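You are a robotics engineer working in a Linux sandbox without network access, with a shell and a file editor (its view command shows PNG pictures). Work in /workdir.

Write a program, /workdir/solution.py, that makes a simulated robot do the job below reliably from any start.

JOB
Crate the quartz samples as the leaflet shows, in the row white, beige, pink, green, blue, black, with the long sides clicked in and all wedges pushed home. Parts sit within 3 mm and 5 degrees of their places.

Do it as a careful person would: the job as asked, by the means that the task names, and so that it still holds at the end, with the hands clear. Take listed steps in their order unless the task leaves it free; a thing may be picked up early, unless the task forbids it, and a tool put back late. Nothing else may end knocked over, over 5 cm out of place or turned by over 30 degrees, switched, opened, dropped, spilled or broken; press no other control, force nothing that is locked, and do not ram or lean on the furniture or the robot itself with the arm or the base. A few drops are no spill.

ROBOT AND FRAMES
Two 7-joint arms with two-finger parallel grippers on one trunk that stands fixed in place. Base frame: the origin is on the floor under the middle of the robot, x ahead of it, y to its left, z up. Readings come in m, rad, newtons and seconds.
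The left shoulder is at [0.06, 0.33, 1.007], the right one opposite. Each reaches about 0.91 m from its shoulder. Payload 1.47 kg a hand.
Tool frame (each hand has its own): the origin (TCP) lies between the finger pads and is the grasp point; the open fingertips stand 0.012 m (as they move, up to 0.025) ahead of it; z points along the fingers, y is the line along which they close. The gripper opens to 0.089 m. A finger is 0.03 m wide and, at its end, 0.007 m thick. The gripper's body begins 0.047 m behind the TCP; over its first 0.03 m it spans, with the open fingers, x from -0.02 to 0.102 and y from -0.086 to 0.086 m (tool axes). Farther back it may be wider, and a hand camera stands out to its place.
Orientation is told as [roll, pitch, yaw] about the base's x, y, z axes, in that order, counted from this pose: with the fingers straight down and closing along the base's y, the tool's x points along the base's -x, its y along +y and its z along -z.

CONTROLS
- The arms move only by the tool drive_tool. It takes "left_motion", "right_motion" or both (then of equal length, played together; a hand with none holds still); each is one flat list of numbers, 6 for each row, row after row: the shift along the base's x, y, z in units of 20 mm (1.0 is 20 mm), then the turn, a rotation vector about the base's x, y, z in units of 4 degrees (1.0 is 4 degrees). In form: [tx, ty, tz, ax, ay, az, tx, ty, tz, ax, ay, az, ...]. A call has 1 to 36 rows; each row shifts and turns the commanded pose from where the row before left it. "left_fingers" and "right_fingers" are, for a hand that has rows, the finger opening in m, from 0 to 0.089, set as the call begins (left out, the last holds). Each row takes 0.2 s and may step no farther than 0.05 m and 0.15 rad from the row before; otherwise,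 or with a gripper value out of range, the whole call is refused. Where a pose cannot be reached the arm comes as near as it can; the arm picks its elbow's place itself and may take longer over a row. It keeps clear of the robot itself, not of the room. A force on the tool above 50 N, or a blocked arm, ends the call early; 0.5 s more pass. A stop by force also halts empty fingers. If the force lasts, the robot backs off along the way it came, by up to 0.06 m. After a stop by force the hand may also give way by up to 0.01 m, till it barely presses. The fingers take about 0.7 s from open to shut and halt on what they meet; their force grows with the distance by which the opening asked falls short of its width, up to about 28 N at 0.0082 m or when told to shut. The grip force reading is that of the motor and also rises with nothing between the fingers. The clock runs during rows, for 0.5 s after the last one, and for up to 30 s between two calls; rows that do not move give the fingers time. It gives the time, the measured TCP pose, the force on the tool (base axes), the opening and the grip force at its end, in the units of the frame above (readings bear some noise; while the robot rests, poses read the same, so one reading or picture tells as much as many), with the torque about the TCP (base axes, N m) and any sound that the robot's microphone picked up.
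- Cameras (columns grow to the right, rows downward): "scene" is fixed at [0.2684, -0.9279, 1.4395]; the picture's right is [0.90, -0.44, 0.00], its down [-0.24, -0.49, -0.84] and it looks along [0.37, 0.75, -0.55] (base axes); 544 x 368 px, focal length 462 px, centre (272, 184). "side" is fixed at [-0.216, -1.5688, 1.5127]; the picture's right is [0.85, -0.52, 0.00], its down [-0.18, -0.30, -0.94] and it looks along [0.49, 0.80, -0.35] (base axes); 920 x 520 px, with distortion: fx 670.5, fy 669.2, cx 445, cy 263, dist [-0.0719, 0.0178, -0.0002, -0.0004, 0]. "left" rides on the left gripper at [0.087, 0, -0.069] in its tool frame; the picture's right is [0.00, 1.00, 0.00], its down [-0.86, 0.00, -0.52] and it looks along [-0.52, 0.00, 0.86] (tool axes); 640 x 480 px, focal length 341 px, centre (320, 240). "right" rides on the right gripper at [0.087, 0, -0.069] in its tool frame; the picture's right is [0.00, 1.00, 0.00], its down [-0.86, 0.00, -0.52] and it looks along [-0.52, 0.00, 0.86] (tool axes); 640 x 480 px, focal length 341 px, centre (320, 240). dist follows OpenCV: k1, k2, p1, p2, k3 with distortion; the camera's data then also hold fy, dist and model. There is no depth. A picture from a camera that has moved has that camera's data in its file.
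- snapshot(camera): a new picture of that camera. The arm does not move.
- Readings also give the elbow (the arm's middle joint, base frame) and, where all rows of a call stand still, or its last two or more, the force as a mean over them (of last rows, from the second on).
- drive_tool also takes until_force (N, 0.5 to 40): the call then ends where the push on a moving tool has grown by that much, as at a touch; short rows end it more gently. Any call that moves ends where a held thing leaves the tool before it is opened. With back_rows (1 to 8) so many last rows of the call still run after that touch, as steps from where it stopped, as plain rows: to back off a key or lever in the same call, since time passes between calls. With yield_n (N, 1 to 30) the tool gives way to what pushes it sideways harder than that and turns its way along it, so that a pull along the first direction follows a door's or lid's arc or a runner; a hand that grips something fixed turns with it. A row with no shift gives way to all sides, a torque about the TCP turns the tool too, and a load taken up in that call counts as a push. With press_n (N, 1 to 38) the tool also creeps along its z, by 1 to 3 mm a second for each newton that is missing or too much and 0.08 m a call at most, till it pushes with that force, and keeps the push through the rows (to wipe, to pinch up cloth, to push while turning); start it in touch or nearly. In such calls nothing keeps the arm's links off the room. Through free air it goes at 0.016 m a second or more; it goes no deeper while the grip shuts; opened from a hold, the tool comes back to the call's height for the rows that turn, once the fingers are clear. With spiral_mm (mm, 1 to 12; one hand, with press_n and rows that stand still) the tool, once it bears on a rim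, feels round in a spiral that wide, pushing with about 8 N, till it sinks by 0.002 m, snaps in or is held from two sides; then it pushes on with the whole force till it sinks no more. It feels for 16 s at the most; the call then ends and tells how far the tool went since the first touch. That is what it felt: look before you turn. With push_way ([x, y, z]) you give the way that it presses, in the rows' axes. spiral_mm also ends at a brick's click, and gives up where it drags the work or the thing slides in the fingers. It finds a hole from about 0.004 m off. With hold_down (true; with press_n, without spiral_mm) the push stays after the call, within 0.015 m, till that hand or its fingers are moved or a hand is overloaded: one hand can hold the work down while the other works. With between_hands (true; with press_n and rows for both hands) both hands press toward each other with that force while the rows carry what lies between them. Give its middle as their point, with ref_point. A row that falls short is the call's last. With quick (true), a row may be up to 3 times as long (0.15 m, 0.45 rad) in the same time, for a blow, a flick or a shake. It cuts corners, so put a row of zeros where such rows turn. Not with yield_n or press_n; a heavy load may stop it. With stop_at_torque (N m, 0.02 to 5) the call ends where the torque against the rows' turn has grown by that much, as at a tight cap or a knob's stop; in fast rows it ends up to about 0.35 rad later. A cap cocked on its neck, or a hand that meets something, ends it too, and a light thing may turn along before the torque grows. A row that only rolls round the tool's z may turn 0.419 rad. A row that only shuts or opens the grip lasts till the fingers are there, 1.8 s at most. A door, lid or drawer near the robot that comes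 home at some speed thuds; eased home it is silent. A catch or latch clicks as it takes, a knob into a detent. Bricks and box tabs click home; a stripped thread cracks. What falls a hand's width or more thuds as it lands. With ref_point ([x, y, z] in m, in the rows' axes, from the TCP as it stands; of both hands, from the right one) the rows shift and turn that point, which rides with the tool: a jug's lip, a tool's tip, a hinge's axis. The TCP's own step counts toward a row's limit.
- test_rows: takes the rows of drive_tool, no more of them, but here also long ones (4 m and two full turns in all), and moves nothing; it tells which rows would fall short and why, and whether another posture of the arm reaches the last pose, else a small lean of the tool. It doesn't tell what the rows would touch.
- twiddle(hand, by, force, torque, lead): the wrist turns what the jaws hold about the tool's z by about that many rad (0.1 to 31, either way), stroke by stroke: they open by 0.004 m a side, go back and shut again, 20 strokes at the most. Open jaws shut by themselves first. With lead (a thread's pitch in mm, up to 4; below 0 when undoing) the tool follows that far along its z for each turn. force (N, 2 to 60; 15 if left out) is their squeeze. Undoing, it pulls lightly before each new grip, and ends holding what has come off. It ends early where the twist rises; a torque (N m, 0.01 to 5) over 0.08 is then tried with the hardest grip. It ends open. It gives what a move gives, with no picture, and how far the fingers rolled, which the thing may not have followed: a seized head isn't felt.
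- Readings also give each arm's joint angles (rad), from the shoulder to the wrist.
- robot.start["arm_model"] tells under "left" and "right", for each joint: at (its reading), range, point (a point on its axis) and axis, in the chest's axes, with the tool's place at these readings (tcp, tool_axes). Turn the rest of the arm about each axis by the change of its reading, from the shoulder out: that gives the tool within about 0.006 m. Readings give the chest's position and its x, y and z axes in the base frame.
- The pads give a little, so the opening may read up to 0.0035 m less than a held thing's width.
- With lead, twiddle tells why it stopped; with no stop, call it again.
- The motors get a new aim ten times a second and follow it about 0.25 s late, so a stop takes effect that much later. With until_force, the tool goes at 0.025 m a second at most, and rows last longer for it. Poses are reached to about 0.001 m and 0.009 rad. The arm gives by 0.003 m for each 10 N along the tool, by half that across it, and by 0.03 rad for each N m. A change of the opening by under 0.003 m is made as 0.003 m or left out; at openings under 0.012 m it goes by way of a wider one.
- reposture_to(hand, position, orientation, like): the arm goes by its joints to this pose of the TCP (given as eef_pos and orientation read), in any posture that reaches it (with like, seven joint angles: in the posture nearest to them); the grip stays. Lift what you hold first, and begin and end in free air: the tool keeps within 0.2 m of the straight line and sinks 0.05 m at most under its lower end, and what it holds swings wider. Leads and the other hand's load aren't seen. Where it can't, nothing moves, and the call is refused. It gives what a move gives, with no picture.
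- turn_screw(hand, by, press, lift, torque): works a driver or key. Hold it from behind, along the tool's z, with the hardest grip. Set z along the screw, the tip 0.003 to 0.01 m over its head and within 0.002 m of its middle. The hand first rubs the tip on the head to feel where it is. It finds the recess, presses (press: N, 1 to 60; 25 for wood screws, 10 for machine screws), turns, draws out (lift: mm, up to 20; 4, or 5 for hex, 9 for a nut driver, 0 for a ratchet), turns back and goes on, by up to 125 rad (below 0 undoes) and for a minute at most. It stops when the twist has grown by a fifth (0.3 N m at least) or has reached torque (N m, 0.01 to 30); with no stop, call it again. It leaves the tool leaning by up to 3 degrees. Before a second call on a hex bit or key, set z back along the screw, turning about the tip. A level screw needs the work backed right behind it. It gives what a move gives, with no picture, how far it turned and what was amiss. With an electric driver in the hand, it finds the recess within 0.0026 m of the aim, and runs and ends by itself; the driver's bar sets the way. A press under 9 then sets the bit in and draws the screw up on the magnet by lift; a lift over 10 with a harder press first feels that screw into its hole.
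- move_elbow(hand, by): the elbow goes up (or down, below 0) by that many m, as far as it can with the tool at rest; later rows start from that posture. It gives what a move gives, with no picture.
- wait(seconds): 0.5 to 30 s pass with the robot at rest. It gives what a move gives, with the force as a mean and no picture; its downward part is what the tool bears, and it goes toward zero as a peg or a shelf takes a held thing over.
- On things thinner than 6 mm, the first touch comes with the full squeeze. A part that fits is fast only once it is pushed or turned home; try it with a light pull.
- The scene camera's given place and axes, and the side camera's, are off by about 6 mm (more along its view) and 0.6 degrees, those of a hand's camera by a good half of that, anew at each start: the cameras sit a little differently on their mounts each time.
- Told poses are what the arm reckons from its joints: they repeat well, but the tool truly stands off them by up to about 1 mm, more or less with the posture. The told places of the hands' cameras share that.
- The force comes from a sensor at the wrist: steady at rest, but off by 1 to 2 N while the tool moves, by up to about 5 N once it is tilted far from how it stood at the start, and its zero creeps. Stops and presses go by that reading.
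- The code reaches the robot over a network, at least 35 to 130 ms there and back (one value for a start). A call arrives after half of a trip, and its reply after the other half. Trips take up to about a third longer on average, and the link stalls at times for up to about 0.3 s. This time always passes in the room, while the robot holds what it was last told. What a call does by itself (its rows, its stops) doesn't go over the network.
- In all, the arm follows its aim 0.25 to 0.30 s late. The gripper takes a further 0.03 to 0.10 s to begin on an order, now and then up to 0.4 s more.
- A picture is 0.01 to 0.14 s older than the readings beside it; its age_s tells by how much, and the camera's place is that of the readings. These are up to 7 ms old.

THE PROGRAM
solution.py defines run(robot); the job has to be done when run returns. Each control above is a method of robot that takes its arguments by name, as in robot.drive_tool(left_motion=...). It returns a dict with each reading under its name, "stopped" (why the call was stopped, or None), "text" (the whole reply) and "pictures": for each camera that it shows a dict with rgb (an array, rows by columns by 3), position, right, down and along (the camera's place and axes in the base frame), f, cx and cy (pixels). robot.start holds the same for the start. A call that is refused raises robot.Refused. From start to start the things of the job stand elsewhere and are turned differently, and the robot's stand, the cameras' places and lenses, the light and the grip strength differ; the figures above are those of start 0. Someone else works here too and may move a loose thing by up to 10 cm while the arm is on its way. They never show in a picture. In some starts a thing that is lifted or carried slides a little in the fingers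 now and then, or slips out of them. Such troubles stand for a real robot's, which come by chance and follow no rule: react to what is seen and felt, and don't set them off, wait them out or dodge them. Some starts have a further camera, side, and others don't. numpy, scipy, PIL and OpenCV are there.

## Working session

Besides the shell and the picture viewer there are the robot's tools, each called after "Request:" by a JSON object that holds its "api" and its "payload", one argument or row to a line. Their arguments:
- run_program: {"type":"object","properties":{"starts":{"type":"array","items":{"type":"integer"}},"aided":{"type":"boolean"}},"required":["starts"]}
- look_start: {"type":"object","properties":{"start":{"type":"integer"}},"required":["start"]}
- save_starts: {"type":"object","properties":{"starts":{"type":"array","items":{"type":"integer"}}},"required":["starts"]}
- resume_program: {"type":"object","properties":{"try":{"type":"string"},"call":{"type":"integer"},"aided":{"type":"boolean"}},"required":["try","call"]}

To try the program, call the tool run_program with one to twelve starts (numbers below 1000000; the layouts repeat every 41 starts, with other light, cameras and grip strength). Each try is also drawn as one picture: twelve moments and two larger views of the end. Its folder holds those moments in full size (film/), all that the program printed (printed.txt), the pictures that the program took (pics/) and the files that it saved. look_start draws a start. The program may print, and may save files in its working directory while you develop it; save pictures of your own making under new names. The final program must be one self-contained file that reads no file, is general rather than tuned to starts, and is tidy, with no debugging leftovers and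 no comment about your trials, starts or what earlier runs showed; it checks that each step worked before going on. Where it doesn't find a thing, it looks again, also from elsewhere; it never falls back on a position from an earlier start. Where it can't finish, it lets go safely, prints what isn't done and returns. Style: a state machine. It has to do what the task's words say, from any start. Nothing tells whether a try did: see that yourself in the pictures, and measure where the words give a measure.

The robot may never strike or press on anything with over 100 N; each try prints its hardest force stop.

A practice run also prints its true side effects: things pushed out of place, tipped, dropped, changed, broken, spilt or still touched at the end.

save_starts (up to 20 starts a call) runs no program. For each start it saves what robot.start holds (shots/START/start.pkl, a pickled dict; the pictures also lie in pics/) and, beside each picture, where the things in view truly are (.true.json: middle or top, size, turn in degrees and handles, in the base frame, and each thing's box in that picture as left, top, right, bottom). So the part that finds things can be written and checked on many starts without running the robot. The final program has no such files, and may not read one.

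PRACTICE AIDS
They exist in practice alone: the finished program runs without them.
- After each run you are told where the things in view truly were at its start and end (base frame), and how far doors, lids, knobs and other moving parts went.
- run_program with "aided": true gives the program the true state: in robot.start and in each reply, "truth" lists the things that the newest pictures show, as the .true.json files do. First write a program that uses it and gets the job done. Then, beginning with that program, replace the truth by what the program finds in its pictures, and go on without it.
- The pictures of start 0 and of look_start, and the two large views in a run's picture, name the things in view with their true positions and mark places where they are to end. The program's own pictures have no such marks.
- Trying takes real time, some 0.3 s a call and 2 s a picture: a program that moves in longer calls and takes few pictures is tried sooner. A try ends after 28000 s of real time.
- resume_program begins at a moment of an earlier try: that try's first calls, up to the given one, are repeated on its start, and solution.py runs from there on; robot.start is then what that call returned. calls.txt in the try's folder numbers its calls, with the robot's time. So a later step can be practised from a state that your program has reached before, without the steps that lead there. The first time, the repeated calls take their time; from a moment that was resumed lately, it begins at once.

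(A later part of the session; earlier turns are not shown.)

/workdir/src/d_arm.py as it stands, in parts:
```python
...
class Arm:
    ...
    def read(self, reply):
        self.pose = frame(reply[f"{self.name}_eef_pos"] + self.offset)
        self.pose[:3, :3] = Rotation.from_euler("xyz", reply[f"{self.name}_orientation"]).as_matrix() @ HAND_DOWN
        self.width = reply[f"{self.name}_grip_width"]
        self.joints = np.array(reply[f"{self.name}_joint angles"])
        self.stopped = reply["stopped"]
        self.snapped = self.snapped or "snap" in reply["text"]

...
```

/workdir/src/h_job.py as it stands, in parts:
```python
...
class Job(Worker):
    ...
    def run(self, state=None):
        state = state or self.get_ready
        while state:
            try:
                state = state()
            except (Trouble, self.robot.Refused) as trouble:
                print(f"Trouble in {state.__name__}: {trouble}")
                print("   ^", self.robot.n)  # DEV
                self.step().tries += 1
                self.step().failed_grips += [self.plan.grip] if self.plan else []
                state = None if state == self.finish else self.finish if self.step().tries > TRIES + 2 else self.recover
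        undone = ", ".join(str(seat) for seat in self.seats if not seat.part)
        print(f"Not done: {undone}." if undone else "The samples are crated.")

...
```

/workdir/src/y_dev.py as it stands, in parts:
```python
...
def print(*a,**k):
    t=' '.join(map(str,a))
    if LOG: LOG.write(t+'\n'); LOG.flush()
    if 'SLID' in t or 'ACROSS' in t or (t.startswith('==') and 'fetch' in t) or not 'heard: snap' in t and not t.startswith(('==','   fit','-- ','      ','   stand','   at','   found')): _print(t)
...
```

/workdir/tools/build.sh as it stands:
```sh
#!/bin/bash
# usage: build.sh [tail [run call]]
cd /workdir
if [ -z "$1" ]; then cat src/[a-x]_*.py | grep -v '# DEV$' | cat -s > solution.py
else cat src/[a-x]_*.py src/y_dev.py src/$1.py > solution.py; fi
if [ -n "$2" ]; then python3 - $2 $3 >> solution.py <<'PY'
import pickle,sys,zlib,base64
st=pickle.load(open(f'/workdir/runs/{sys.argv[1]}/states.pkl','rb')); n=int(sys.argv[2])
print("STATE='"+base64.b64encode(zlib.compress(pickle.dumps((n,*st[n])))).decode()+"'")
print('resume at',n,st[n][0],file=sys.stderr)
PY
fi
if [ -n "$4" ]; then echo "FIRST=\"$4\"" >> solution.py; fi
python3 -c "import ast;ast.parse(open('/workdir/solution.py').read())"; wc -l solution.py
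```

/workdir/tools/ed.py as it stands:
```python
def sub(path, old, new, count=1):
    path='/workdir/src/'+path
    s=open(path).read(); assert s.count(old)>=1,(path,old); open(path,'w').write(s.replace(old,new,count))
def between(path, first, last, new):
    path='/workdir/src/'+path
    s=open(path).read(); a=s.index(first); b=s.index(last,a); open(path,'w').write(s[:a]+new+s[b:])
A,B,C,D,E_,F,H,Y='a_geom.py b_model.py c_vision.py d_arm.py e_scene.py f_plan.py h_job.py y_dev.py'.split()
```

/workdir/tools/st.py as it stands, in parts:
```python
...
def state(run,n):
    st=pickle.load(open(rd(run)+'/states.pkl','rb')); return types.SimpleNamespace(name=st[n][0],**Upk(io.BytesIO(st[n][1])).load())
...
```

```bash
cd /workdir; ls runs | tail -4; cat src/a_geom.py src/c_vision.py
```

```text
029_start25
030_start83
031_start83
032_start83
"""Crate six quartz samples as the leaflet shows.

The leaflet's order is: two combs, six samples, two long sides, two ends, two
battens, the lid, four wedges.  Every part is found by fitting its edges to the
hand cameras' pictures, taken by a grasp that the arm can reach at both ends of
the trip, checked in the hand, felt into its seat and checked there.

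Poses are 4 x 4 matrices in metres; the tables of shapes and places are in mm.
"""
import contextlib
import functools
import itertools
import math
from dataclasses import dataclass, field, replace

import cv2
import numpy as np
from scipy.optimize import least_squares, linear_sum_assignment
from scipy.spatial.transform import Rotation

MM = 0.001
DEG = np.pi / 180
UP = np.array([0.0, 0.0, 1.0])


# --------------------------------------------------------------------------
# Poses and boxes
# --------------------------------------------------------------------------

def frame(position=(0, 0, 0), rotvec=(0, 0, 0)):
    pose = np.eye(4)
    pose[:3, :3] = cv2.Rodrigues(np.array(rotvec, float))[0]
    pose[:3, 3] = position
    return pose


def spot(x, y, z, yaw=0):
    """An upright pose from millimetres and degrees."""
    return frame(np.array([x, y, z]) * MM, (0, 0, yaw * DEG))


def inverse(pose):
    out = np.eye(4)
    out[:3, :3] = pose[:3, :3].T
    out[:3, 3] = -pose[:3, :3].T @ pose[:3, 3]
    return out


def apply(pose, points):
    return np.asarray(points) @ pose[:3, :3].T + pose[:3, 3]


def shifted(pose, shift):
    out = pose.copy()
    out[:3, 3] += shift
    return out


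def turned_about(point, rotvec):
    return frame(point, rotvec) @ frame(-np.asarray(point))


def unit(vector):
    return vector / np.maximum(np.linalg.norm(vector, axis=-1, keepdims=True), 1e-12)


def rotvec_of(matrix):
    return Rotation.from_matrix(matrix[:3, :3]).as_rotvec()


def step_between(start, end):
    """Shift and rotation vector, in the base's axes, that take start to end."""
    return end[:3, 3] - start[:3, 3], rotvec_of(end[:3, :3] @ start[:3, :3].T)


def offset_from(reference, pose):
    """Shift and rotation vector of a pose in the axes of a reference pose."""
    relative = inverse(reference) @ pose
    return np.r_[relative[:3, 3], rotvec_of(relative)]


def distance_between(first, second):
    """How far two poses are apart, counting a degree as a millimetre."""
    return np.linalg.norm(offset_from(first, second) * np.repeat([1, MM / DEG], 3))


def yaw_of(pose):
    return np.arctan2(pose[1, 0], pose[0, 0])


class Boxes:
    """A set of oriented boxes."""

    def __init__(self, centres, axes, halves):
        self.centres, self.axes, self.halves = centres, axes, halves

    @classmethod
    def of(cls, spans):
        """From rows of x0, x1, y0, y1, z0, z1 in mm."""
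        spans = np.array(spans, float).reshape(-1, 3, 2) * MM
        return cls(spans.mean(2), np.tile(np.eye(3), (len(spans), 1, 1)), np.abs(np.diff(spans)[..., 0]) / 2)

    @classmethod
    def joined(cls, sets):
        sets = [cls.of([])] + list(sets)
        return cls(*(np.concatenate([getattr(s, name) for s in sets]) for name in ("centres", "axes", "halves")))

    def at(self, pose):
        return Boxes(apply(pose, self.centres), pose[:3, :3] @ self.axes, self.halves)

    def grown(self, margin):
        return Boxes(self.centres, self.axes, self.halves + margin)

    def extents(self):
        return np.einsum("nij,nj->ni", np.abs(self.axes), self.halves)

    def clearance(self, other, enough=0.03):
        """The least gap to another set by separating axes; below zero they overlap."""
        apart = np.abs(self.centres[:, None] - other.centres) - self.extents()[:, None] - other.extents()
        i, j = np.nonzero(apart.max(2) < enough)
        if not len(i):
            return enough
        mine, theirs = self.axes[i].transpose(0, 2, 1), other.axes[j].transpose(0, 2, 1)
        crossed = np.cross(mine[:, :, None], theirs[:, None]).reshape(-1, 9, 3)
        ways = np.concatenate([mine, theirs, unit(crossed)], 1)
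        gaps = np.abs(ways @ (self.centres[i] - other.centres[j])[..., None])
        gaps -= np.abs(ways @ self.axes[i]) @ self.halves[i][..., None]
        gaps -= np.abs(ways @ other.axes[j]) @ other.halves[j][..., None]
        gaps[np.abs(ways).sum(2) < 0.5] = -1
        return min(enough, gaps.max(1).min())

    def contain(self, points):
        local = np.einsum("nij,pni->pnj", self.axes, points[:, None] - self.centres)
        return (np.abs(local) < self.halves).all(2).any(1)

    def hide(self, eye, points, spare=1.5 * MM):
        """Which points lie behind a box as seen from the eye."""
        rays = points - eye
        lengths = np.linalg.norm(rays, axis=1)
        rays = rays / lengths[:, None]
        hidden = np.zeros(len(points), bool)
        if not len(points):
            return hidden
        towards = self.centres - eye
        along = rays @ towards.T
        near = (towards ** 2).sum(1) - along ** 2 < (self.halves ** 2).sum(1)
        i, j = np.nonzero(near)
        origin = np.einsum("nij,ni->nj", self.axes[j], -towards[j])
        way = np.einsum("nij,ni->nj", self.axes[j], rays[i])
        way[np.abs(way) < 1e-9] = 1e-9
        first, second = (-self.halves[j] - origin) / way, (self.halves[j] - origin) / way
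        enter, leave = np.minimum(first, second).max(1), np.maximum(first, second).min(1)
        hidden[i[(enter < leave) & (leave > 0) & (enter < lengths[i] - spare)]] = True
        return hidden


# --------------------------------------------------------------------------
# Vision
# --------------------------------------------------------------------------

class Picture:
    """One picture, with the camera's told pose and its arm's correction to it."""

    def __init__(self, data, arm, blinds):
        self.rgb = np.asarray(data["rgb"])
        self.height, self.width = self.rgb.shape[:2]
        self.told = np.eye(4)
        self.told[:3, :3] = Rotation.from_matrix(np.c_[data["right"], data["down"], data["along"]]).as_matrix()
        self.told[:3, 3] = data["position"]
        self.focal = data["f"]
        self.centre = np.array([data["cx"], data["cy"]]) - 0.5
        self.arm, self.blinds = arm, blinds
        self.smooth = cv2.GaussianBlur(self.rgb.astype(np.float32), (0, 0), 0.8)
        self.smooth /= np.percentile(self.smooth[::4, ::4].mean(2), 85)

    def red(self):
        red, green, blue = self.smooth.transpose(2, 0, 1)
        return red - green - np.maximum(green - blue, 0) > 0.26 * red + 0.02

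    def blue(self):
        return self.smooth[..., 2] > 1.1 * self.smooth[..., 0] + 0.02

    def paper(self):
        return (self.smooth[..., 2] > 0.78 * self.smooth[..., 0]) & (self.smooth[..., 2] > 0.5)

    def lines(self):
        """End points of the straight edges in brightness and in hue."""
        red, green, blue = np.log(self.smooth + 0.08).transpose(2, 0, 1)
        layers = [np.clip(layer, 0, 255).astype(np.uint8) for layer in (110 * green + 205, 200 * (red - blue) + 80)]
        found = [cv2.createLineSegmentDetector().detect(layer)[0] for layer in layers]
        lines = np.concatenate([np.zeros((0, 1, 4))] + [some for some in found if some is not None]).reshape(-1, 2, 2)
        return lines[np.linalg.norm(lines[:, 1] - lines[:, 0], axis=1) > 14]

    def line_map(self):
        """For each pixel the direction of the straight edge through it; zero where there is none."""
        directions = np.zeros((self.height, self.width, 2), np.float32)
        for start, end in sorted(self.lines, key=lambda line: np.linalg.norm(line[1] - line[0])):
            cv2.line(directions, *np.round([16 * start, 16 * end]).astype(int).tolist(), unit(end - start).tolist(), 2, shift=4)
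        return directions

    @property
    def pose(self):
        return shifted(self.told @ self.arm.mount, self.arm.bias)

    @property
    def eye(self):
        return self.pose[:3, 3]

    def project(self, points, pose=None):
        """Pixels and depths of points in the base frame."""
        local = apply(inverse(self.pose if pose is None else pose), points)
        return local[..., :2] / np.maximum(local[..., 2:], 1e-3) * self.focal + self.centre, local[..., 2]

    def contains(self, points, border=3):
        pixels, depth = self.project(points)
        return (depth > 0.02) & np.all((pixels >= border) & (pixels <= np.array([self.width, self.height]) - 1 - border), -1)

    def shows(self, points, obstacles):
        """Which points are in the frame and hidden neither by the obstacles nor by the robot."""
        seen = self.contains(points)
        seen[seen] = ~Boxes.joined([obstacles, self.blinds]).hide(self.eye, points[seen])
        return seen

    def rays(self, pixels):
        return np.concatenate([(pixels - self.centre) / self.focal, np.ones_like(pixels[..., :1])], -1) @ self.pose[:3, :3].T

    def on_level(self, pixels, height):
        """Where the rays through pixels meet a level plane."""
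        rays = self.rays(np.atleast_2d(pixels))
        return self.eye + rays * (height - self.eye[2]) / np.minimum(rays[:, 2:], -1e-3)

    def sample(self, pixels):
        """Colours at a two-dimensional array of pixels."""
        return cv2.remap(self.smooth, pixels.astype(np.float32), None, cv2.INTER_LINEAR, borderMode=cv2.BORDER_REPLICATE)

    def values(self, layer, points, obstacles):
        """What one of the picture's layers holds at those of the points that it shows."""
        columns, rows = np.round(self.project(points[self.shows(points, obstacles)])[0]).astype(int).T
        return getattr(self, layer)[rows, columns]


def visible_edges(picture, shape, pose, obstacles):
    """Indices of the shape's edge points that a picture should show."""
    points = apply(pose, shape.points)
    to_eye = unit(apply(inverse(pose), picture.eye) - shape.points)
    facing = np.einsum("nkj,nj->nk", shape.normals, to_eye).max(1) > 0.02
    across = np.abs((to_eye * shape.tangents).sum(1)) < 0.97
    index = np.nonzero(facing & across)[0]
    solid = Boxes.joined([obstacles, shape.boxes.grown(-0.25 * MM).at(pose)])
    return index[picture.shows(points[index], solid)]


def edge_lines(picture, shape, pose, index):
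    """Pixels of edge points, and unit normals of their edges in the picture."""
    pixels = picture.project(apply(pose, shape.points[index]))[0]
    along = unit(picture.project(apply(pose, shape.points[index] + MM * shape.tangents[index]))[0] - pixels)
    return pixels, np.c_[-along[:, 1], along[:, 0]]


def edge_strengths(picture, pixels, normals, span):
    """Strength of the edges that run the right way, every half pixel across each line."""
    offsets = np.arange(-span - 1.5, span + 1.51, 0.5)
    grid = pixels[:, None] + offsets[:, None] * normals[:, None]
    along = np.c_[normals[:, 1], -normals[:, 0]][:, None]
    before, middle, after = (picture.sample(grid + k * along) for k in (-1.0, 0.0, 1.0))
    profile = (before + middle + after) / 3
    across = np.linalg.norm(profile[:, 4:] - profile[:, :-4], axis=2)
    slant = np.linalg.norm(after - before, axis=2)[:, 2:-2]
    return offsets[2:-2], np.maximum(across - slant, 0)


def nearest_edges(picture, pixels, normals, span, faint=0.035):
    """For each line the offset of the likeliest edge across it, and its strength (0: none)."""
    offsets, strength = edge_strengths(picture, pixels, normals, span)
    left, middle, right = strength[:, :-2], strength[:, 1:-1], strength[:, 2:]
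    peaks = (middle >= left) & (middle > right) & (middle > faint)
    appeal = peaks * np.sqrt(np.minimum(middle, 0.4)) * np.exp(-(offsets[1:-1] / span) ** 2)
    rows, best = np.arange(len(pixels)), appeal.argmax(1)
    left, middle, right = left[rows, best], middle[rows, best], right[rows, best]
    finer = 0.25 * (left - right) / np.minimum(left - 2 * middle + right, -1e-6)
    return offsets[1:-1][best] + finer, middle * peaks[rows, best]


@dataclass
class Fit:
    pose: np.ndarray
    share: float           # of the visible edge points, the share that lie on an edge
    count: int             # edge points that should be visible
    doubt: np.ndarray      # standard deviations of the six freedoms

    def is_sure(self, share=0.45):
        """Whether enough edges match, and some of them fix the shape along its length."""
        return self.share > share and self.doubt[0] < 2.6 * MM


def fit_edges(shape, guess, pictures, obstacles, slack, spans=(6, 4, 2.5, 1.5, 1.5), pivot=None):
    """Move a shape till its edges lie on those of the pictures.

    slack gives how far (mm) and by how much (degrees) it may be off the guess, in the
    axes of a pivot (by default the shape's middle); a zero fixes that freedom.
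    """
    pivot = frame(shape.middle) if pivot is None else pivot
    slack = np.maximum(np.array(slack, float) * np.repeat([MM, DEG], 3), 1e-7)
    pose, share, count, matrix = guess, 0.0, 0, np.diag(slack ** -2)
    for turn, span in enumerate(spans):
        if turn in (0, 2):
            indices = [visible_edges(picture, shape, pose, obstacles) for picture in pictures]
        rows, misses, strengths = [], [], []
        for picture, index in zip(pictures, indices):
            if not len(index):
                continue
            pixels, normals = edge_lines(picture, shape, pose, index)
            miss, strength = nearest_edges(picture, pixels, normals, span)
            to_camera = inverse(picture.pose) @ pose
            local = apply(to_camera, shape.points[index])
            pull = np.c_[normals, -(normals * local[:, :2]).sum(1) / local[:, 2]] * picture.focal / local[:, 2:]
            pull = pull @ to_camera[:3, :3]
            rows.append(np.c_[pull @ pivot[:3, :3], np.cross(shape.points[index] - pivot[:3, 3], pull) @ pivot[:3, :3]])
            misses.append(miss)
            strengths.append(strength)
        if not rows:
            return Fit(guess, 0.0, 0, slack)
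        rows, misses, strengths = np.concatenate(rows), np.concatenate(misses), np.concatenate(strengths)
        drift, step = offset_from(guess @ pivot, pose @ pivot), np.zeros(6)
        for _ in range(5):
            weights = np.minimum(strengths / 0.15, 1) / (1 + ((misses - rows @ step) / (0.35 * span)) ** 2) ** 2
            matrix = (rows.T * weights) @ rows + np.diag(slack ** -2)
            step = np.linalg.solve(matrix, (rows.T * weights) @ misses - drift / slack ** 2)
        pose = pose @ pivot @ frame(step[:3], step[3:]) @ inverse(pivot)
        share = np.mean(np.minimum(strengths / 0.08, 1) * np.exp(-((misses - rows @ step) / 1.0) ** 2))
        count = len(misses)
    return Fit(pose, float(share), count, np.sqrt(np.diag(np.linalg.inv(matrix))))


def fit_along(shape, guess, pictures, obstacles, slack):
    """Fit a standing shape that may have slid some way along its length, or may lean in its slot."""
    guesses = [guess @ spot(along, 0, 0) @ turned_about(10 * MM * UP, (lean * DEG, 0, 0))
               for along, lean in itertools.product(range(-48, 49, 4), (0, -4, 4))]
    return max((fit_edges(shape, guess, pictures, obstacles, slack) for guess in guesses), key=lambda fit: fit.share)


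def fit_in_hand(kind, pose, grasp, pictures, obstacles):
    """Two fits of a held part: as it was gripped, and as it may have slid down or turned between the fingers."""
    kept = fit_edges(kind.shape, pose, pictures, obstacles, (0.4, 0.3, 0.3, 0.1, 0.1, 0.2), (3, 2, 1.5, 1.5), grasp)
    closing = (pose @ grasp)[:3, 1]
    down = closing * closing[2] - UP

    def worth(fit):
        return fit.share * min(fit.count / (0.8 * kept.count + 1), 1)

    def best(rolls, slack):
        guesses = [shifted(pose @ grasp @ frame(rotvec=(roll * DEG, turn * DEG, 0)) @ inverse(grasp), drop * MM * down)
                   for drop, turn, roll in itertools.product(np.arange(0, kind.hover, 3.5), (0, -3, 3, -7, 7, -12, 12), rolls)]
        return max((fit_edges(kind.shape, guess, pictures, obstacles, slack, (8, 5, 3, 2, 1.5, 1.5), grasp)
                    for guess in guesses), key=worth)

    slid = best((0,), (2.5, 0.4, 2.5, 0.1, 3, 0.2))
    if len(pictures) > 1 and slid.share < 0.42:
        slid = max(slid, best((0, -5, 5, -11, 11), (2.5, 2, 2.5, 3, 3, 3)), key=lambda fit: worth(fit) + 0.05 * (fit is slid))
    print("   fit hand", len(pictures), round(kept.share, 2), kept.count, "slid", round(slid.share, 2), slid.count, np.round(offset_from(pose @ grasp, slid.pose @ grasp) / np.repeat([MM, DEG], 3), 1), "ACROSS" * (len(pictures) > 1))  # DEV
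    return kept, slid


def calibrate(arm, pictures, station, obstacles):
    """Find how an arm's camera sits on its mount, and the base, from pictures of the base."""
    prior = np.repeat([4 * MM, 0.4 * DEG], 3)
    mount = offset_from(np.eye(4), arm.mount)
    for _ in range(2):
        seen = []
        for picture in pictures:
            fit = fit_edges(BASE, station, [picture], obstacles, (10, 10, 5, 1, 1, 2), (14, 9, 5, 3, 2, 1.5))
            if fit.share < 0.55:
                continue
            index = visible_edges(picture, BASE, fit.pose, obstacles)
            pixels, normals = edge_lines(picture, BASE, fit.pose, index)
            miss, strength = nearest_edges(picture, pixels, normals, 1.5)
            good = strength > 0.06
            seen.append((picture, BASE.points[index][good], (pixels + miss[:, None] * normals)[good], normals[good]))
        if len(seen) < 3:
            return None

        def misses(values, start=station, seen=seen):
            base, camera = start @ frame(values[:3], (0, 0, values[3])), frame(values[4:7], values[7:])
            errors = [((picture.project(apply(base, points), picture.told @ camera)[0] - found) * normals).sum(1)
                      for picture, points, found, normals in seen]
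            return np.concatenate(errors + [values[4:] / prior])

        values = least_squares(misses, np.r_[np.zeros(4), mount], loss="soft_l1", f_scale=0.5, x_scale=MM).x
        station, mount = station @ frame(values[:3], (0, 0, values[3])), values[4:]
        arm.mount = frame(mount[:3], mount[3:])
    return station


def skin_values(pictures, layer, shape, pose, obstacles, boxes=slice(None)):
    """A layer's values on the visible faces of some of a shape's boxes."""
    solid = Boxes.joined([obstacles.grown(MM), shape.boxes.at(pose)])
    points = apply(pose, shape.skin[boxes].reshape(-1, 3))
    return np.concatenate([picture.values(layer, points, solid) for picture in pictures])


def edge_map(pictures, plane, obstacles):
    """Strength and doubled direction of the edges that the pictures agree on in a level plane."""
    total, views = np.zeros((3,) + plane.shape[:2], np.float32), np.zeros(plane.shape[:2], np.float32)
    coarse = plane[::3, ::3]
    for picture in pictures:
        seen = picture.shows(coarse.reshape(-1, 3), obstacles).reshape(coarse.shape[:2]).astype(np.uint8)
        if not seen.any():
            continue
        seen = cv2.resize(cv2.erode(seen, np.ones((2, 2))), views.shape[::-1], interpolation=cv2.INTER_NEAREST)
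        view = cv2.GaussianBlur(picture.sample(picture.project(plane)[0]), (0, 0), 0.8)
        dx, dy = cv2.Sobel(view, -1, 1, 0) / 8, cv2.Sobel(view, -1, 0, 1) / 8
        tensor = np.array([dx * dx + dy * dy, dx * dx - dy * dy, 2 * dx * dy]).sum(3)
        total += tensor / (tensor[0] + 0.0006) * seen
        views += seen
    return total[1:] / np.maximum(views, 1)


def top_face(shape, rest):
    """Points and directions along the outline of a resting shape's main top face, and its height."""
    points, normals = apply(rest, shape.points), shape.normals @ rest[:3, :3].T
    upward = normals[..., 2].max(1) > 0.99
    levels, counts = np.unique(points[upward, 2].round(4), return_counts=True)
    level = levels[counts >= 0.8 * counts.max()].max()
    on_top = upward & (np.abs(points[:, 2] - level) < 1e-4)
    return points[on_top, :2], shape.tangents[on_top] @ rest[:3, :3].T, level


def outline_matches(shape, rest, pictures, region, obstacles, yaws, count, plane=None, cell=0.002):
    """Poses at which the outline of a shape's top face best matches the pictures.

    rest is the shape's pose on a level floor; region is x0, x1, y0, y1 and that floor's height.
    With a plane, the region is in its frame, and the top face lies in it.
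    """
    points, tangents, level = top_face(shape, rest)
    x0, x1, y0, y1, floor = region
    plane = frame((floor + level) * UP) if plane is None else plane
    xs, ys = np.meshgrid(np.arange(x0, x1, cell), np.arange(y0, y1, cell))
    pad = int(np.linalg.norm(points, axis=1).max() / cell) + 2
    edges = edge_map(pictures, apply(plane, np.dstack([xs, ys, np.zeros(xs.shape)])), obstacles)
    edges = np.pad(edges, ((0, 0), (pad, pad), (pad, pad)))
    best, best_yaw = np.zeros(xs.shape, np.float32), np.zeros(xs.shape)
    for yaw in yaws:
        score = np.zeros(xs.shape, np.float32)
        cells = np.round(points @ frame(rotvec=(0, 0, yaw))[:2, :2].T / cell).astype(int) + pad
        for (i, j), angle in zip(cells, 2 * (np.arctan2(tangents[:, 1], tangents[:, 0]) + yaw)):
            window = edges[:, j:j + xs.shape[0], i:i + xs.shape[1]]
            score -= math.cos(angle) * window[0] + math.sin(angle) * window[1]
        best_yaw[score > best] = yaw
        best = np.maximum(best, score)
    found = []
    for _ in range(count):
        j, i = np.unravel_index(best.argmax(), best.shape)
        found.append(plane @ frame((xs[j, i], ys[j, i], -level), (0, 0, best_yaw[j, i])) @ rest)
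        best[np.hypot(xs - xs[j, i], ys - ys[j, i]) < 0.02] = 0
    return found


def lines_in_space(pictures, room, known):
    """End points and weights of the straight edges in a room that several pictures show and no known thing has."""
    found = [np.zeros((0, 2, 3))]
    for first, second in itertools.combinations(pictures, 2):
        rays, across = first.rays(first.lines), second.rays(second.lines)
        normals = unit(np.cross(across[:, 0], across[:, 1]))
        i, j = np.nonzero(np.abs(unit(np.cross(rays[:, 0], rays[:, 1])) @ normals.T) < 0.98)
        depths = (normals[j] @ (second.eye - first.eye))[:, None] / ((rays[i] * normals[j, None]).sum(2) + 1e-12)
        ends = first.eye + depths[..., None] * rays[i]
        inside = (depths > 0.05).all(1) & room.contain(ends.mean(1))
        ends, lines = ends[inside], second.lines[j[inside]]
        start, stop = second.project(ends)[0].transpose(1, 0, 2)
        shares = ((lines - start[:, None]) * (stop - start)[:, None]).sum(2) / (((stop - start) ** 2).sum(1)[:, None] + 1e-9)
        shares = np.clip(shares, 0, 1)
        ends = ends[:, :1] + shares[..., None] * (ends[:, 1:] - ends[:, :1])
        found.append(ends[np.linalg.norm(ends[:, 1] - ends[:, 0], axis=1) > 14 * MM])
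    ends = np.concatenate(found)
    points = ends[:, :1] + np.linspace(0.05, 0.95, 7)[:, None] * (ends[:, 1:] - ends[:, :1])
    witnesses = np.zeros(len(ends))
    for picture in pictures:
        pixels = picture.project(points)[0]
        columns, rows = np.moveaxis(np.round(np.where(picture.contains(points)[..., None], pixels, 0)).astype(int), 2, 0)
        along = np.abs((picture.line_map[rows, columns] * unit(pixels[:, -1:] - pixels[:, :1])).sum(2))
        witnesses += (along > 0.995).mean(1) > 0.7
    weights = np.linalg.norm(ends[:, 1] - ends[:, 0], axis=1) * (witnesses - 1.8) ** 2 * (witnesses > 1)
    lines = []
    for index in np.argsort(-weights)[:3000]:
        if len(lines) < 80 and weights[index] and known.contain(points[index]).mean() < 0.6 and not any(
                np.linalg.norm(np.cross(ends[index] - start, unit(end - start)), axis=1).max() < 3 * MM
                for (start, end), _ in lines):
            lines.append((ends[index], weights[index]))
    return lines


def planes_through(lines, size):
    """Frames of the planes through the strongest lines in which other lines nearby run along the x or the y axis."""
    ends, weights = np.array([ends for ends, _ in lines]), np.array([weight for _, weight in lines])
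    ways, middles, chosen = unit(ends[:, 1] - ends[:, 0]), ends.mean(1), []
    for middle, way in list(zip(middles, ways))[:20]:
        sideways, rated = np.where(np.abs(ways @ way)[:, None] > 0.7, middles - middle, ways), []
        for normal in filter(np.any, unit(np.cross(way, np.vstack([np.cross(UP, way), sideways])))):
            plane = frame(middle)
            plane[:3, :3] = np.c_[way, np.cross(normal, way), normal]
            local, along = apply(inverse(plane), ends), np.abs(ways @ plane[:3, :2]) > 0.995
            members = (np.abs(local[..., 2]).max(1) < 3 * MM) & along.any(1) & (np.linalg.norm(local, axis=2).max(1) < 1.1 * size)
            rated.append((np.sqrt((weights * members) ** 2 @ along).sum(), members, plane))
        fresh = 0
        for _, members, plane in sorted(rated, key=lambda entry: -entry[0]):
            if fresh < 2 and all((members & ~others).any() for others, _ in chosen):
                chosen.append((members, plane))
                fresh += 1
    return [plane for _, plane in chosen]


def askew_matches(kind, pictures, room, known):
    """Poses in a room, however tilted, at which a flat face of a kind of part may be."""
    size, guesses = np.linalg.norm(kind.shape.high - kind.shape.low), []
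    lines = [line for line in lines_in_space(pictures, room, known.grown(3 * MM)) if np.linalg.norm(np.diff(line[0], axis=0)) < 1.1 * size]
    for plane in planes_through(lines, size) if lines else ():
        for side in (plane, plane @ frame(rotvec=(np.pi, 0, 0))):
            facing = [picture for picture in pictures if unit(picture.eye - side[:3, 3]) @ side[:3, 2] > 0.15]
            for rest in kind.resting_poses() if facing else ():
                guesses += outline_matches(kind.shape, rest, facing, (-size, size, -size, size, 0), known.grown(-MM),
                                           np.arange(4) * np.pi / 2, 2, side)
    return guesses


def slack_on_floor(pose, shift, turn):
    """Slack for a fit in which a part slides and turns on a level floor."""
    upright = np.abs(pose[2, :3]) > 0.7
    return np.r_[np.where(upright, 0.7, shift), np.where(upright, turn, 0.5)]


def red_patches(picture, floor, obstacles):
    """Where on a floor the wedge-sized red patches are that no known thing accounts for."""
    _, labels, stats, _ = cv2.connectedComponentsWithStats(picture.red.astype(np.uint8))
    patches = []
    for label in np.nonzero(stats[1:, 4] > 25)[0] + 1:
        pixels = np.argwhere(labels == label)[:, ::-1]
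        sample = picture.on_level(pixels[::max(1, len(pixels) // 150)], floor + 9 * MM)
        free = sample[~obstacles.hide(picture.eye, sample)]
        if len(free) > 0.2 * len(sample):
            area = len(pixels) * len(free) / len(sample) * (picture.project(free.mean(0))[1] / picture.focal) ** 2
            if 120 < area / MM ** 2 < 2600 and np.linalg.norm(free - free.mean(0), axis=1).max() < 0.07:
                patches.append(free)
    return patches


def wedge_matches(patch, picture, rest, floor, obstacles):
    """The two poses, both resting as given, at which a wedge best covers a red patch and nothing else."""
    beyond = picture.eye + 1.5 * (patch - picture.eye)
    scored = []
    for yaw in np.arange(0, 360, 15) * DEG:
        pose = frame((0, 0, floor), (0, 0, yaw)) @ rest
        centre = apply(pose, np.array([10, 0, 8.5]) * MM)
        pose = shifted(pose, picture.on_level(picture.project(patch)[0].mean(0), centre[2])[0] - centre)
        red = skin_values([picture], "red", WEDGE.shape, pose, obstacles)
        covered = WEDGE.shape.boxes.at(pose).hide(picture.eye, beyond).mean()
        scored.append((covered * red.sum() / max(len(red), 1), pose))
    scored.sort(key=lambda match: -match[0])
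    best = scored[0][1]
    return [best, next(pose for _, pose in scored if np.linalg.norm(step_between(best, pose)[1]) > 1)]


def find_leaflet(pictures, station):
    """The leaflet's pose, by the lower edge of its white sheet; None if it doesn't show."""
    xs, ys = np.meshgrid(np.arange(0, 400, 4), np.arange(-700, 300, 4))
    points = apply(station, np.dstack([xs, ys, np.full(xs.shape, BENCH_Z + 13)]).reshape(-1, 3) * MM)
    white, views = np.zeros((2, len(points)), np.float32)
    for picture in pictures:
        seen = picture.contains(points)
        seen[seen] = ~picture.blinds.hide(picture.eye, points[seen])
        columns, rows = np.round(picture.project(points[seen])[0]).astype(int).T
        white[seen] += 2.0 * picture.paper[rows, columns] - 1
        views[seen] += 1
    white = (white / np.maximum(views, 1)).reshape(xs.shape)
    best = (0.3, None)
    for yaw in range(-30, 31, 2):
        kernel = np.zeros((131, 81), np.float32)
        for across, reach, weight in ((5, 250, -1), (5, 210, 2), (-9, 250, -1)):
            for x, y, _ in apply(spot(0, 0, 0, yaw), [(across, along, 0) for along in range(-reach, reach + 1, 10)]):
                kernel[65 + round(y / 4), 40 + round(x / 4)] += weight / 100
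        score = cv2.filter2D(white, -1, kernel, borderType=cv2.BORDER_CONSTANT)
        score[:, :25] = 0
        if score.max() > best[0]:
            best = (score.max(), spot(xs.flat[score.argmax()], ys.flat[score.argmax()], BENCH_Z, yaw))
    return None if best[1] is None else station @ best[1] @ LEAFLET_LEAN
```

```bash
cd /workdir; cat > /tmp/e.py <<'EOF'
exec(open('/workdir/tools/ed.py').read())
sub(H,"""            except (Trouble, self.robot.Refused) as trouble:
                print(f"Trouble in {state.__name__}: {trouble}")
""","""            except (Trouble, self.robot.Refused, ValueError) as trouble:
                print(f"Trouble in {state.__name__}: {trouble}")
                print(*([__import__("traceback").format_exc()] if isinstance(trouble, ValueError) else []))  # DEV
""")
EOF
python3 /tmp/e.py; tools/build.sh z_run; cp -r src src_033
```

```text
2571 solution.py
```

Request:
{"api": "run_program", "payload": {
  "starts": [96,97,100,104]
}}

```text
start 96: the program ran to its end; ended at 3078 s after 1179 calls; force stops 0; side effects: none; picture: runs/033_start96/film.png
truly, at the start (base frame, m): notched comb middle [0.5, -0.08, 0.766], turned -90.0 degrees; short crate end middle [0.562, 0.23, 0.798], turned 0.0 degrees; padded batten middle [0.664, 0.394, 0.747], turned 165.0 degrees; notched comb middle [0.544, -0.08, 0.766], turned -90.0 degrees; short crate end middle [0.738, 0.23, 0.798], turned 0.0 degrees; padded batten middle [0.797, 0.024, 0.747], turned -89.0 degrees; white quartz sample middle [0.675, -0.295, 0.786], turned -90.0 degrees; beige quartz sample middle [0.525, -0.295, 0.786], turned -90.0 degrees; pink quartz sample middle [0.775, -0.295, 0.786], turned -90.0 degrees; green quartz sample middle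 [0.575, -0.295, 0.786], turned -90.0 degrees; blue quartz sample middle [0.725, -0.295, 0.786], turned -90.0 degrees; black quartz sample middle [0.625, -0.295, 0.786], turned -90.0 degrees; slotted crate lid middle [0.633, -0.535, 0.753], turned -124.0 degrees; red crate wedge middle [0.514, 0.091, 0.75], turned 39.0 degrees; red crate wedge middle [0.693, 0.161, 0.75], turned -111.0 degrees; red crate wedge middle [0.61, 0.1, 0.75], turned 22.0 degrees
truly, at the end (base frame, m): notched comb middle [0.62, -0.083, 0.785], turned -94.0 degrees; short crate end middle [0.637, -0.189, 0.828], turned -4.0 degrees; padded batten middle [0.62, -0.08, 0.875], turned -94.0 degrees; notched comb middle [0.672, -0.087, 0.785], turned -94.0 degrees; short crate end middle [0.654, 0.019, 0.828], turned -4.0 degrees; padded batten middle [0.672, -0.087, 0.872], turned 85.0 degrees; white quartz sample middle [0.652, -0.002, 0.824], turned 176.0 degrees; beige quartz sample middle [0.65, -0.036, 0.824], turned 176.0 degrees; pink quartz sample middle [0.647, -0.068, 0.824], turned 176.0 degrees; green quartz sample middle [0.645, -0.101, 0.824], turned -4.0 degrees; blue quartz sample middle [0.642, -0.134, 0.824], turned -4.0 degrees; black quartz sample middle [0.638, -0.166, 0.824], turned -4.0 degrees; slotted crate lid middle [0.645, -0.085, 0.896], turned -94.0 degrees; red crate wedge middle [0.514, 0.091, 0.75], turned 39.0 degrees; red crate wedge middle [0.693, 0.161, 0.75], turned -111.0 degrees; red crate wedge middle [0.555, -0.395, 0.75], turned 135.0 degrees
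OSS
   fit hand 2 0.47 92 slid 0.47 97 [ 0.3 -0.2 -0.1  0.   0.1  0. ] ACROSS
   fit hand 2 0.49 97 slid 0.48 95 [-0.3  0.1  0.1 -0.   0.4 -0. ] ACROSS
   fit hand 2 0.43 95 slid 0.49 94 [ 0.3 -0.2  0.9  0.  -1.6  0. ] ACROSS
   SLID 991 far right wedge
Trouble in push_in: the far right wedge doesn't go home

   ^ 992
   fit hand 2 0.45 128 slid 0.55 125 [ 0.7  0.2 -1.3 -0.   1.3 -0. ] ACROSS
   SLID 997 far right wedge
   fit hand 2 0.52 118 slid 0.59 118 [-1.1 -0.4  1.4  0.  -0.6  0.1] ACROSS
   SLID 1004 None
STOCK wedge False 0 [ 553.  -393.7  750.2] [-0.  0.  1.]
   fit hand 2 0.52 123 slid 0.55 122 [ 0.8 -0.2  0.   0.  -0.2  0. ] ACROSS
   fit hand 2 0.5 87 slid 0.5 89 [-0.1  0.2  0.2 -0.  -0.1 -0. ] ACROSS
   fit hand 2 0.45 83 slid 0.5 79 [ 0.5  0.2 -1.3 -0.   1.9 -0. ] ACROSS
   fit hand 2 0.41 91 slid 0.5 91 [ 0.3  0.1  0.4 -0.   0.3 -0. ] ACROSS
Trouble in push_in: the far right wedge doesn't go home

   ^ 1051
   fit hand 2 0.44 123 slid 0.53 120 [ 1.   0.2  0.6 -0.  -1.  -0. ] ACROSS
   SLID 1055 far right wedge
   fit hand 2 0.53 116 slid 0.64 106 [-0.9 -0.1  0.2  0.   1.   0. ] ACROSS
STOCK wedge False 0 [ 554.1 -394.3  750.2] [-0.  0.  1.]
   fit hand 2 0.53 131 slid 0.54 130 [-0.3 -0.1  0.5  0.  -1.   0. ] ACROSS
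   fit hand 2 0.45 99 slid 0.47 98 [ 0.6 -0.2  0.1  0.  -2.3  0. ] ACROSS
   fit hand 2 0.5 101 slid 0.52 96 [ 0.2 -0.3  0.   0.  -1.6  0. ] ACROSS
   fit hand 2 0.45 85 slid 0.61 85 [ 0.2 -0.4 -0.5  0.   1.6  0. ] ACROSS
   SLID 1109 far right wedge
Trouble in push_in: the far right wedge doesn't go home

   ^ 1110
   fit hand 2 0.32 125 slid 0.51 126 [-1.2 -0.5  3.   0.  -3.   0.1] ACROSS
   SLID 1114 far right wedge
   fit hand 2 0.39 125 slid 0.53 124 [ 0.3  0.2 -2.1 -0.   2.6 -0. ] ACROSS
   SLID 1119 None
STOCK wedge False 0 [ 554.5 -394.4  750.2] [-0.  0.  1.]
   fit hand 2 0.51 130 slid 0.53 129 [ 0.8  0.2 -1.2 -0.   2.  -0. ] ACROSS
   fit hand 2 0.44 98 slid 0.5 97 [ 0.6 -0.1 -1.2  0.   2.   0. ] ACROSS
   fit hand 2 0.54 91 slid 0.58 83 [ 0.3 -0.2  0.3  0.  -0.2  0. ] ACROSS
   fit hand 2 0.48 100 slid 0.49 100 [ 0.1 -0.1  0.2  0.  -1.2  0. ] ACROSS
Trouble in push_in: the far right wedge doesn't go home

   ^ 1165
   fit hand 2 0.53 131 slid 0.53 131 [ 0.4 -0.1 -0.4  0.   0.1  0. ] ACROSS
   fit hand 2 0.46 127 slid 0.52 126 [-0.2  0.  -2.3 -0.   3.4  0. ] ACROSS
STOCK wedge False 0 [ 553.3 -394.   750.2] [-0.  0.  1.]
Not done: far right wedge, far left wedge, near right wedge, near left wedge.
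real 3532.350780248642

start 97: the program ran to its end; ended at 1024 s after 424 calls; force stops 0; side effects: none; picture: runs/033_start97/film.png
truly, at the start (base frame, m): notched comb middle [0.35, 0.07, 0.766], turned -90.0 degrees; short crate end middle [0.412, 0.38, 0.798], turned 0.0 degrees; padded batten middle [0.557, 0.335, 0.747], turned 4.0 degrees; notched comb middle [0.394, 0.07, 0.766], turned -90.0 degrees; short crate end middle [0.588, 0.38, 0.798], turned 0.0 degrees; padded batten middle [0.665, 0.231, 0.747], turned -2.0 degrees; white quartz sample middle [0.525, -0.145, 0.786], turned -90.0 degrees; beige quartz sample middle [0.375, -0.145, 0.786], turned -90.0 degrees; pink quartz sample middle [0.625, -0.145, 0.786], turned -90.0 degrees; green quartz sample middle [0.425, -0.145, 0.786], turned -90.0 degrees; blue quartz sample middle [0.575, -0.145, 0.786], turned -90.0 degrees; black quartz sample middle [0.475, -0.145, 0.786], turned -90.0 degrees; slotted crate lid middle [0.503, -0.36, 0.753], turned -92.0 degrees; red crate wedge middle [0.684, 0.069, 0.75], turned 113.0 degrees; red crate wedge middle [0.407, 0.234, 0.75], turned -174.0 degrees; red crate wedge middle [0.661, -0.039, 0.75], turned 147.0 degrees
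truly, at the end (base frame, m): notched comb middle [0.499, 0.07, 0.785], turned -90.0 degrees; short crate end middle [0.525, 0.175, 0.828], turned 0.0 degrees; padded batten middle [0.498, 0.071, 0.872], turned -90.0 degrees; notched comb middle [0.551, 0.07, 0.785], turned -90.0 degrees; short crate end middle [0.525, -0.034, 0.828], turned 0.0 degrees; padded batten middle [0.551, 0.07, 0.872], turned -90.0 degrees; white quartz sample middle [0.526, 0.152, 0.824], turned 1.0 degrees; beige quartz sample middle [0.526, 0.119, 0.824], turned 0.0 degrees; pink quartz sample middle [0.526, 0.087, 0.824], turned 0.0 degrees; green quartz sample middle [0.525, 0.053, 0.824], turned 0.0 degrees; blue quartz sample middle [0.525, 0.021, 0.824], turned 0.0 degrees; black quartz sample middle [0.525, -0.013, 0.824], turned 0.0 degrees; slotted crate lid middle [0.526, 0.071, 0.894], turned 90.0 degrees; red crate wedge middle [0.471, 0.015, 0.899], turned -90.0 degrees; red crate wedge middle [0.579, 0.015, 0.899], turned 90.0 degrees; red crate wedge middle [0.579, 0.125, 0.899], turned 90.0 degrees
   fit hand 2 0.6 411 slid 0.61 411 [ 0.7  0.1 -0.7 -0.   0.1 -0.2] ACROSS
peck 54 far comb 8.8
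   fit hand 2 0.32 478 slid 0.59 489 [ 0.1 -0.5  2.5  0.  -0.2 -0.3] ACROSS
   SLID 72 near comb
   fit hand 2 0.48 105 slid 0.65 105 [-0.4 -0.6 -0.2  0.   0.5 -0.1] ACROSS
   fit hand 2 0.36 98 slid 0.64 101 [ 0.4 -0.3  5.5 -0.  -0.3 -0. ] ACROSS
   SLID 150 blue sample
   fit hand 2 0.34 103 slid 0.54 102 [ 0.5 -0.9 -0.9  0.   1.2 -0.1] ACROSS
   SLID 166 black sample
   fit hand 2 0.57 449 slid 0.59 449 [-0.5 -0.6 -0.7  0.  -0.1 -0.2] ACROSS
   fit hand 2 0.56 493 slid 0.59 483 [-0.5 -0.9  0.4  0.1 -0.1 -0.1] ACROSS
   fit hand 2 0.63 200 slid 0.66 197 [ 0.2 -0.1 -0.5  0.   0.3 -0. ] ACROSS
peck 225 right end 49.6
   #252 t=588 l30  [668.  231.2 970.9] F=[-0.2, 0.0, -0.5] w=0.0 heard: thud | row 7 : the held thing left the tool
Trouble in carry: stopped on the way: stopped in row 7 (left hand): the held thing left the tool; the commanded pose is now the measured one

   ^ 252
STOCK batten False 0 [665.5 230.3 748. ] [0. 0. 1.]
   fit hand 2 0.36 136 slid 0.66 135 [-1.3 -0.7 -1.   0.   0.  -0.2] ACROSS
   SLID 289 far batten
   fit hand 2 0.52 137 slid 0.64 140 [-0.1 -0.7 -0.2 -0.  -0.5 -0.2] ACROSS
   fit hand 2 0.69 130 slid 0.7 133 [ 0.5 -0.6  0.   0.  -0.3 -0.2] ACROSS
peck 312 near batten 6.8
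peck 314 near batten 6.7
   fit hand 2 0.12 419 slid 0.6 428 [ 0.5  0.5  2.9  0.   0.2 -0. ] ACROSS
   SLID 335 lid
   fit hand 2 0.51 120 slid 0.53 118 [ 0.8 -0.3 -0.4  0.   0.3  0.1] ACROSS
   fit hand 2 0.41 109 slid 0.48 108 [ 0.7 -0.  -0.1 -0.   0.7 -0. ] ACROSS
The samples are crated.
real 1026.0695674419403

start 100: the program ran to its end; ended at 1164 s after 455 calls; force stops 0; side effects: none; picture: runs/033_start100/film.png
truly, at the start (base frame, m): notched comb middle [0.5, 0.07, 0.766], turned -90.0 degrees; short crate end middle [0.562, 0.38, 0.798], turned 0.0 degrees; padded batten middle [0.641, 0.564, 0.747], turned -158.0 degrees; notched comb middle [0.544, 0.07, 0.766], turned -90.0 degrees; short crate end middle [0.738, 0.38, 0.798], turned 0.0 degrees; padded batten middle [0.686, 0.237, 0.747], turned -177.0 degrees; white quartz sample middle [0.675, -0.145, 0.786], turned -90.0 degrees; beige quartz sample middle [0.525, -0.145, 0.786], turned -90.0 degrees; pink quartz sample middle [0.775, -0.145, 0.786], turned -90.0 degrees; green quartz sample middle [0.575, -0.145, 0.786], turned -90.0 degrees; blue quartz sample middle [0.725, -0.145, 0.786], turned -90.0 degrees; black quartz sample middle [0.625, -0.145, 0.786], turned -90.0 degrees; slotted crate lid middle [0.721, -0.383, 0.753], turned 39.0 degrees; red crate wedge middle [0.64, 0.294, 0.75], turned 113.0 degrees; red crate wedge middle [0.498, 0.211, 0.75], turned 4.0 degrees; red crate wedge middle [0.815, 0.015, 0.75], turned 4.0 degrees
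truly, at the end (base frame, m): notched comb middle [0.649, 0.07, 0.785], turned -90.0 degrees; short crate end middle [0.675, 0.175, 0.828], turned 0.0 degrees; notched comb middle [0.701, 0.07, 0.785], turned 90.0 degrees; short crate end middle [0.675, -0.035, 0.828], turned 0.0 degrees; padded batten middle [0.702, 0.07, 0.872], turned 90.0 degrees; white quartz sample middle [0.674, 0.153, 0.824], turned -180.0 degrees; beige quartz sample middle [0.676, 0.12, 0.824], turned 1.0 degrees; pink quartz sample middle [0.676, 0.086, 0.824], turned -180.0 degrees; green quartz sample middle [0.676, 0.053, 0.824], turned 0.0 degrees; blue quartz sample middle [0.675, 0.021, 0.824], turned -180.0 degrees; black quartz sample middle [0.676, -0.013, 0.824], turned 180.0 degrees; slotted crate lid middle [0.676, 0.071, 0.894], turned 90.0 degrees; red crate wedge middle [0.729, 0.125, 0.899], turned 90.0 degrees; red crate wedge middle [0.621, 0.126, 0.899], turned -90.0 degrees; red crate wedge middle [0.73, 0.015, 0.899], turned 89.0 degrees; red crate wedge middle [0.621, 0.015, 0.899], turned -89.0 degrees
STOCK long side False 22 [650.6 423.5 818.9] [0. 0. 1.]
STOCK batten False 0 [640.6 562.6 747.7] [0. 0. 1.]
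== #74 fetch batten: left tilt20 lean0 tw0 x-3 z34 open28 cost3.7
STOCK batten False 0 [804.9 264.  747.7] [-0.  0.  1.]
== #86 fetch wedge: right tilt-0 lean-50 tw0 x0 z37 open46 cost5.4
STOCK wedge False 0 [553.5 274.1 750.2] [0. 0. 1.]
   fit hand 2 0.62 71 slid 0.67 71 [ 1.6  0.2 -0.  -0.  -1.  -0. ] ACROSS
   fit hand 2 0.47 77 slid 0.58 77 [ 0.1  0.   0.6  0.   1.  -0.1] ACROSS
   fit hand 2 0.53 72 slid 0.62 72 [ 0.6 -0.1 -0.5  0.   0.3  0. ] ACROSS
   fit hand 2 0.29 68 slid 0.57 70 [ 1.3  0.3  1.2 -0.  -0.3  0. ] ACROSS
   SLID 211 blue sample
   fit hand 2 0.58 101 slid 0.59 99 [-0.1 -0.1 -0.   0.  -0.3 -0. ] ACROSS
   fit hand 2 0.51 438 slid 0.62 437 [-0.2 -0.5  0.3 -0.1  1.  -0.1] ACROSS
STOCK long side False 22 [649.5 474.6 819. ] [0.  0.1 1. ]
STOCK batten False 0 [641.  562.7 747.7] [0. 0. 1.]
   fit hand 2 0.6 396 slid 0.6 396 [ 0.2 -0.  -0.3  0.  -0.1  0.1] ACROSS
   fit hand 2 0.59 253 slid 0.67 250 [ 0.9  0.3 -0.7 -0.  -0.1 -0.1] ACROSS
   fit hand 2 0.53 126 slid 0.54 125 [ 0.9 -0.  -0.7 -0.   2.4  0. ] ACROSS
The samples are crated.
real 1234.9513201713562

start 104: the program ran to its end; ended at 1091 s after 524 calls; force stops 0; side effects: none; picture: runs/033_start104/film.png
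truly, at the start (base frame, m): notched comb middle [0.35, 0.02, 0.766], turned -90.0 degrees; short crate end middle [0.412, 0.33, 0.798], turned 0.0 degrees; padded batten middle [0.618, 0.184, 0.747], turned 0.0 degrees; notched comb middle [0.394, 0.02, 0.766], turned -90.0 degrees; short crate end middle [0.588, 0.33, 0.798], turned 0.0 degrees; padded batten middle [0.547, 0.252, 0.747], turned -4.0 degrees; white quartz sample middle [0.525, -0.195, 0.786], turned -90.0 degrees; beige quartz sample middle [0.375, -0.195, 0.786], turned -90.0 degrees; pink quartz sample middle [0.625, -0.195, 0.786], turned -90.0 degrees; green quartz sample middle [0.425, -0.195, 0.786], turned -90.0 degrees; blue quartz sample middle [0.575, -0.195, 0.786], turned -90.0 degrees; black quartz sample middle [0.475, -0.195, 0.786], turned -90.0 degrees; slotted crate lid middle [0.501, -0.435, 0.753], turned -31.0 degrees; red crate wedge middle [0.359, 0.187, 0.75], turned 136.0 degrees; red crate wedge middle [0.429, 0.515, 0.75], turned 137.0 degrees; red crate wedge middle [0.386, -0.121, 0.75], turned 86.0 degrees
truly, at the end (base frame, m): notched comb middle [0.35, 0.02, 0.766], turned -90.0 degrees; short crate end middle [0.412, 0.33, 0.798], turned 0.0 degrees; padded batten middle [0.618, 0.184, 0.747], turned 0.0 degrees; notched comb middle [0.394, 0.02, 0.766], turned -90.0 degrees; short crate end middle [0.588, 0.33, 0.798], turned 0.0 degrees; padded batten middle [0.547, 0.252, 0.747], turned -4.0 degrees; white quartz sample middle [0.525, -0.195, 0.786], turned -90.0 degrees; beige quartz sample middle [0.375, -0.195, 0.786], turned -90.0 degrees; pink quartz sample middle [0.625, -0.195, 0.786], turned -90.0 degrees; green quartz sample middle [0.425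, -0.195, 0.786], turned -90.0 degrees; blue quartz sample middle [0.575, -0.195, 0.786], turned -90.0 degrees; black quartz sample middle [0.475, -0.195, 0.786], turned -90.0 degrees; slotted crate lid middle [0.501, -0.435, 0.753], turned -31.0 degrees; red crate wedge middle [0.359, 0.187, 0.75], turned 136.0 degrees; red crate wedge middle [0.429, 0.515, 0.75], turned 137.0 degrees; red crate wedge middle [0.386, -0.121, 0.75], turned 86.0 degrees
Trouble in calibrate: the base doesn't show well enough

   ^ 34
Trouble in calibrate: the base doesn't show well enough

   ^ 67
Trouble in calibrate: the base doesn't show well enough

   ^ 100
Trouble in calibrate: the base doesn't show well enough

   ^ 134
Trouble in calibrate: the base doesn't show well enough

   ^ 171
Trouble in calibrate: the base doesn't show well enough

   ^ 207
Trouble in calibrate: the base doesn't show well enough

   ^ 243
Trouble in calibrate: the base doesn't show well enough

   ^ 277
Trouble in calibrate: the base doesn't show well enough

   ^ 312
Trouble in calibrate: the base doesn't show well enough

   ^ 346
Trouble in calibrate: the base doesn't show well enough

   ^ 382
Trouble in calibrate: the base doesn't show well enough

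   ^ 418
Trouble in calibrate: the base doesn't show well enough

   ^ 453
Trouble in calibrate: the base doesn't show well enough

   ^ 488
Trouble in calibrate: the base doesn't show well enough

   ^ 522
Not done: far comb, near comb, white sample, beige sample, pink sample, green sample, blue sample, black sample, far long side, near long side, right end, left end, far batten, near batten, lid, far right wedge, far left wedge, near right wedge, near left wedge.
real 723.7536115646362
```

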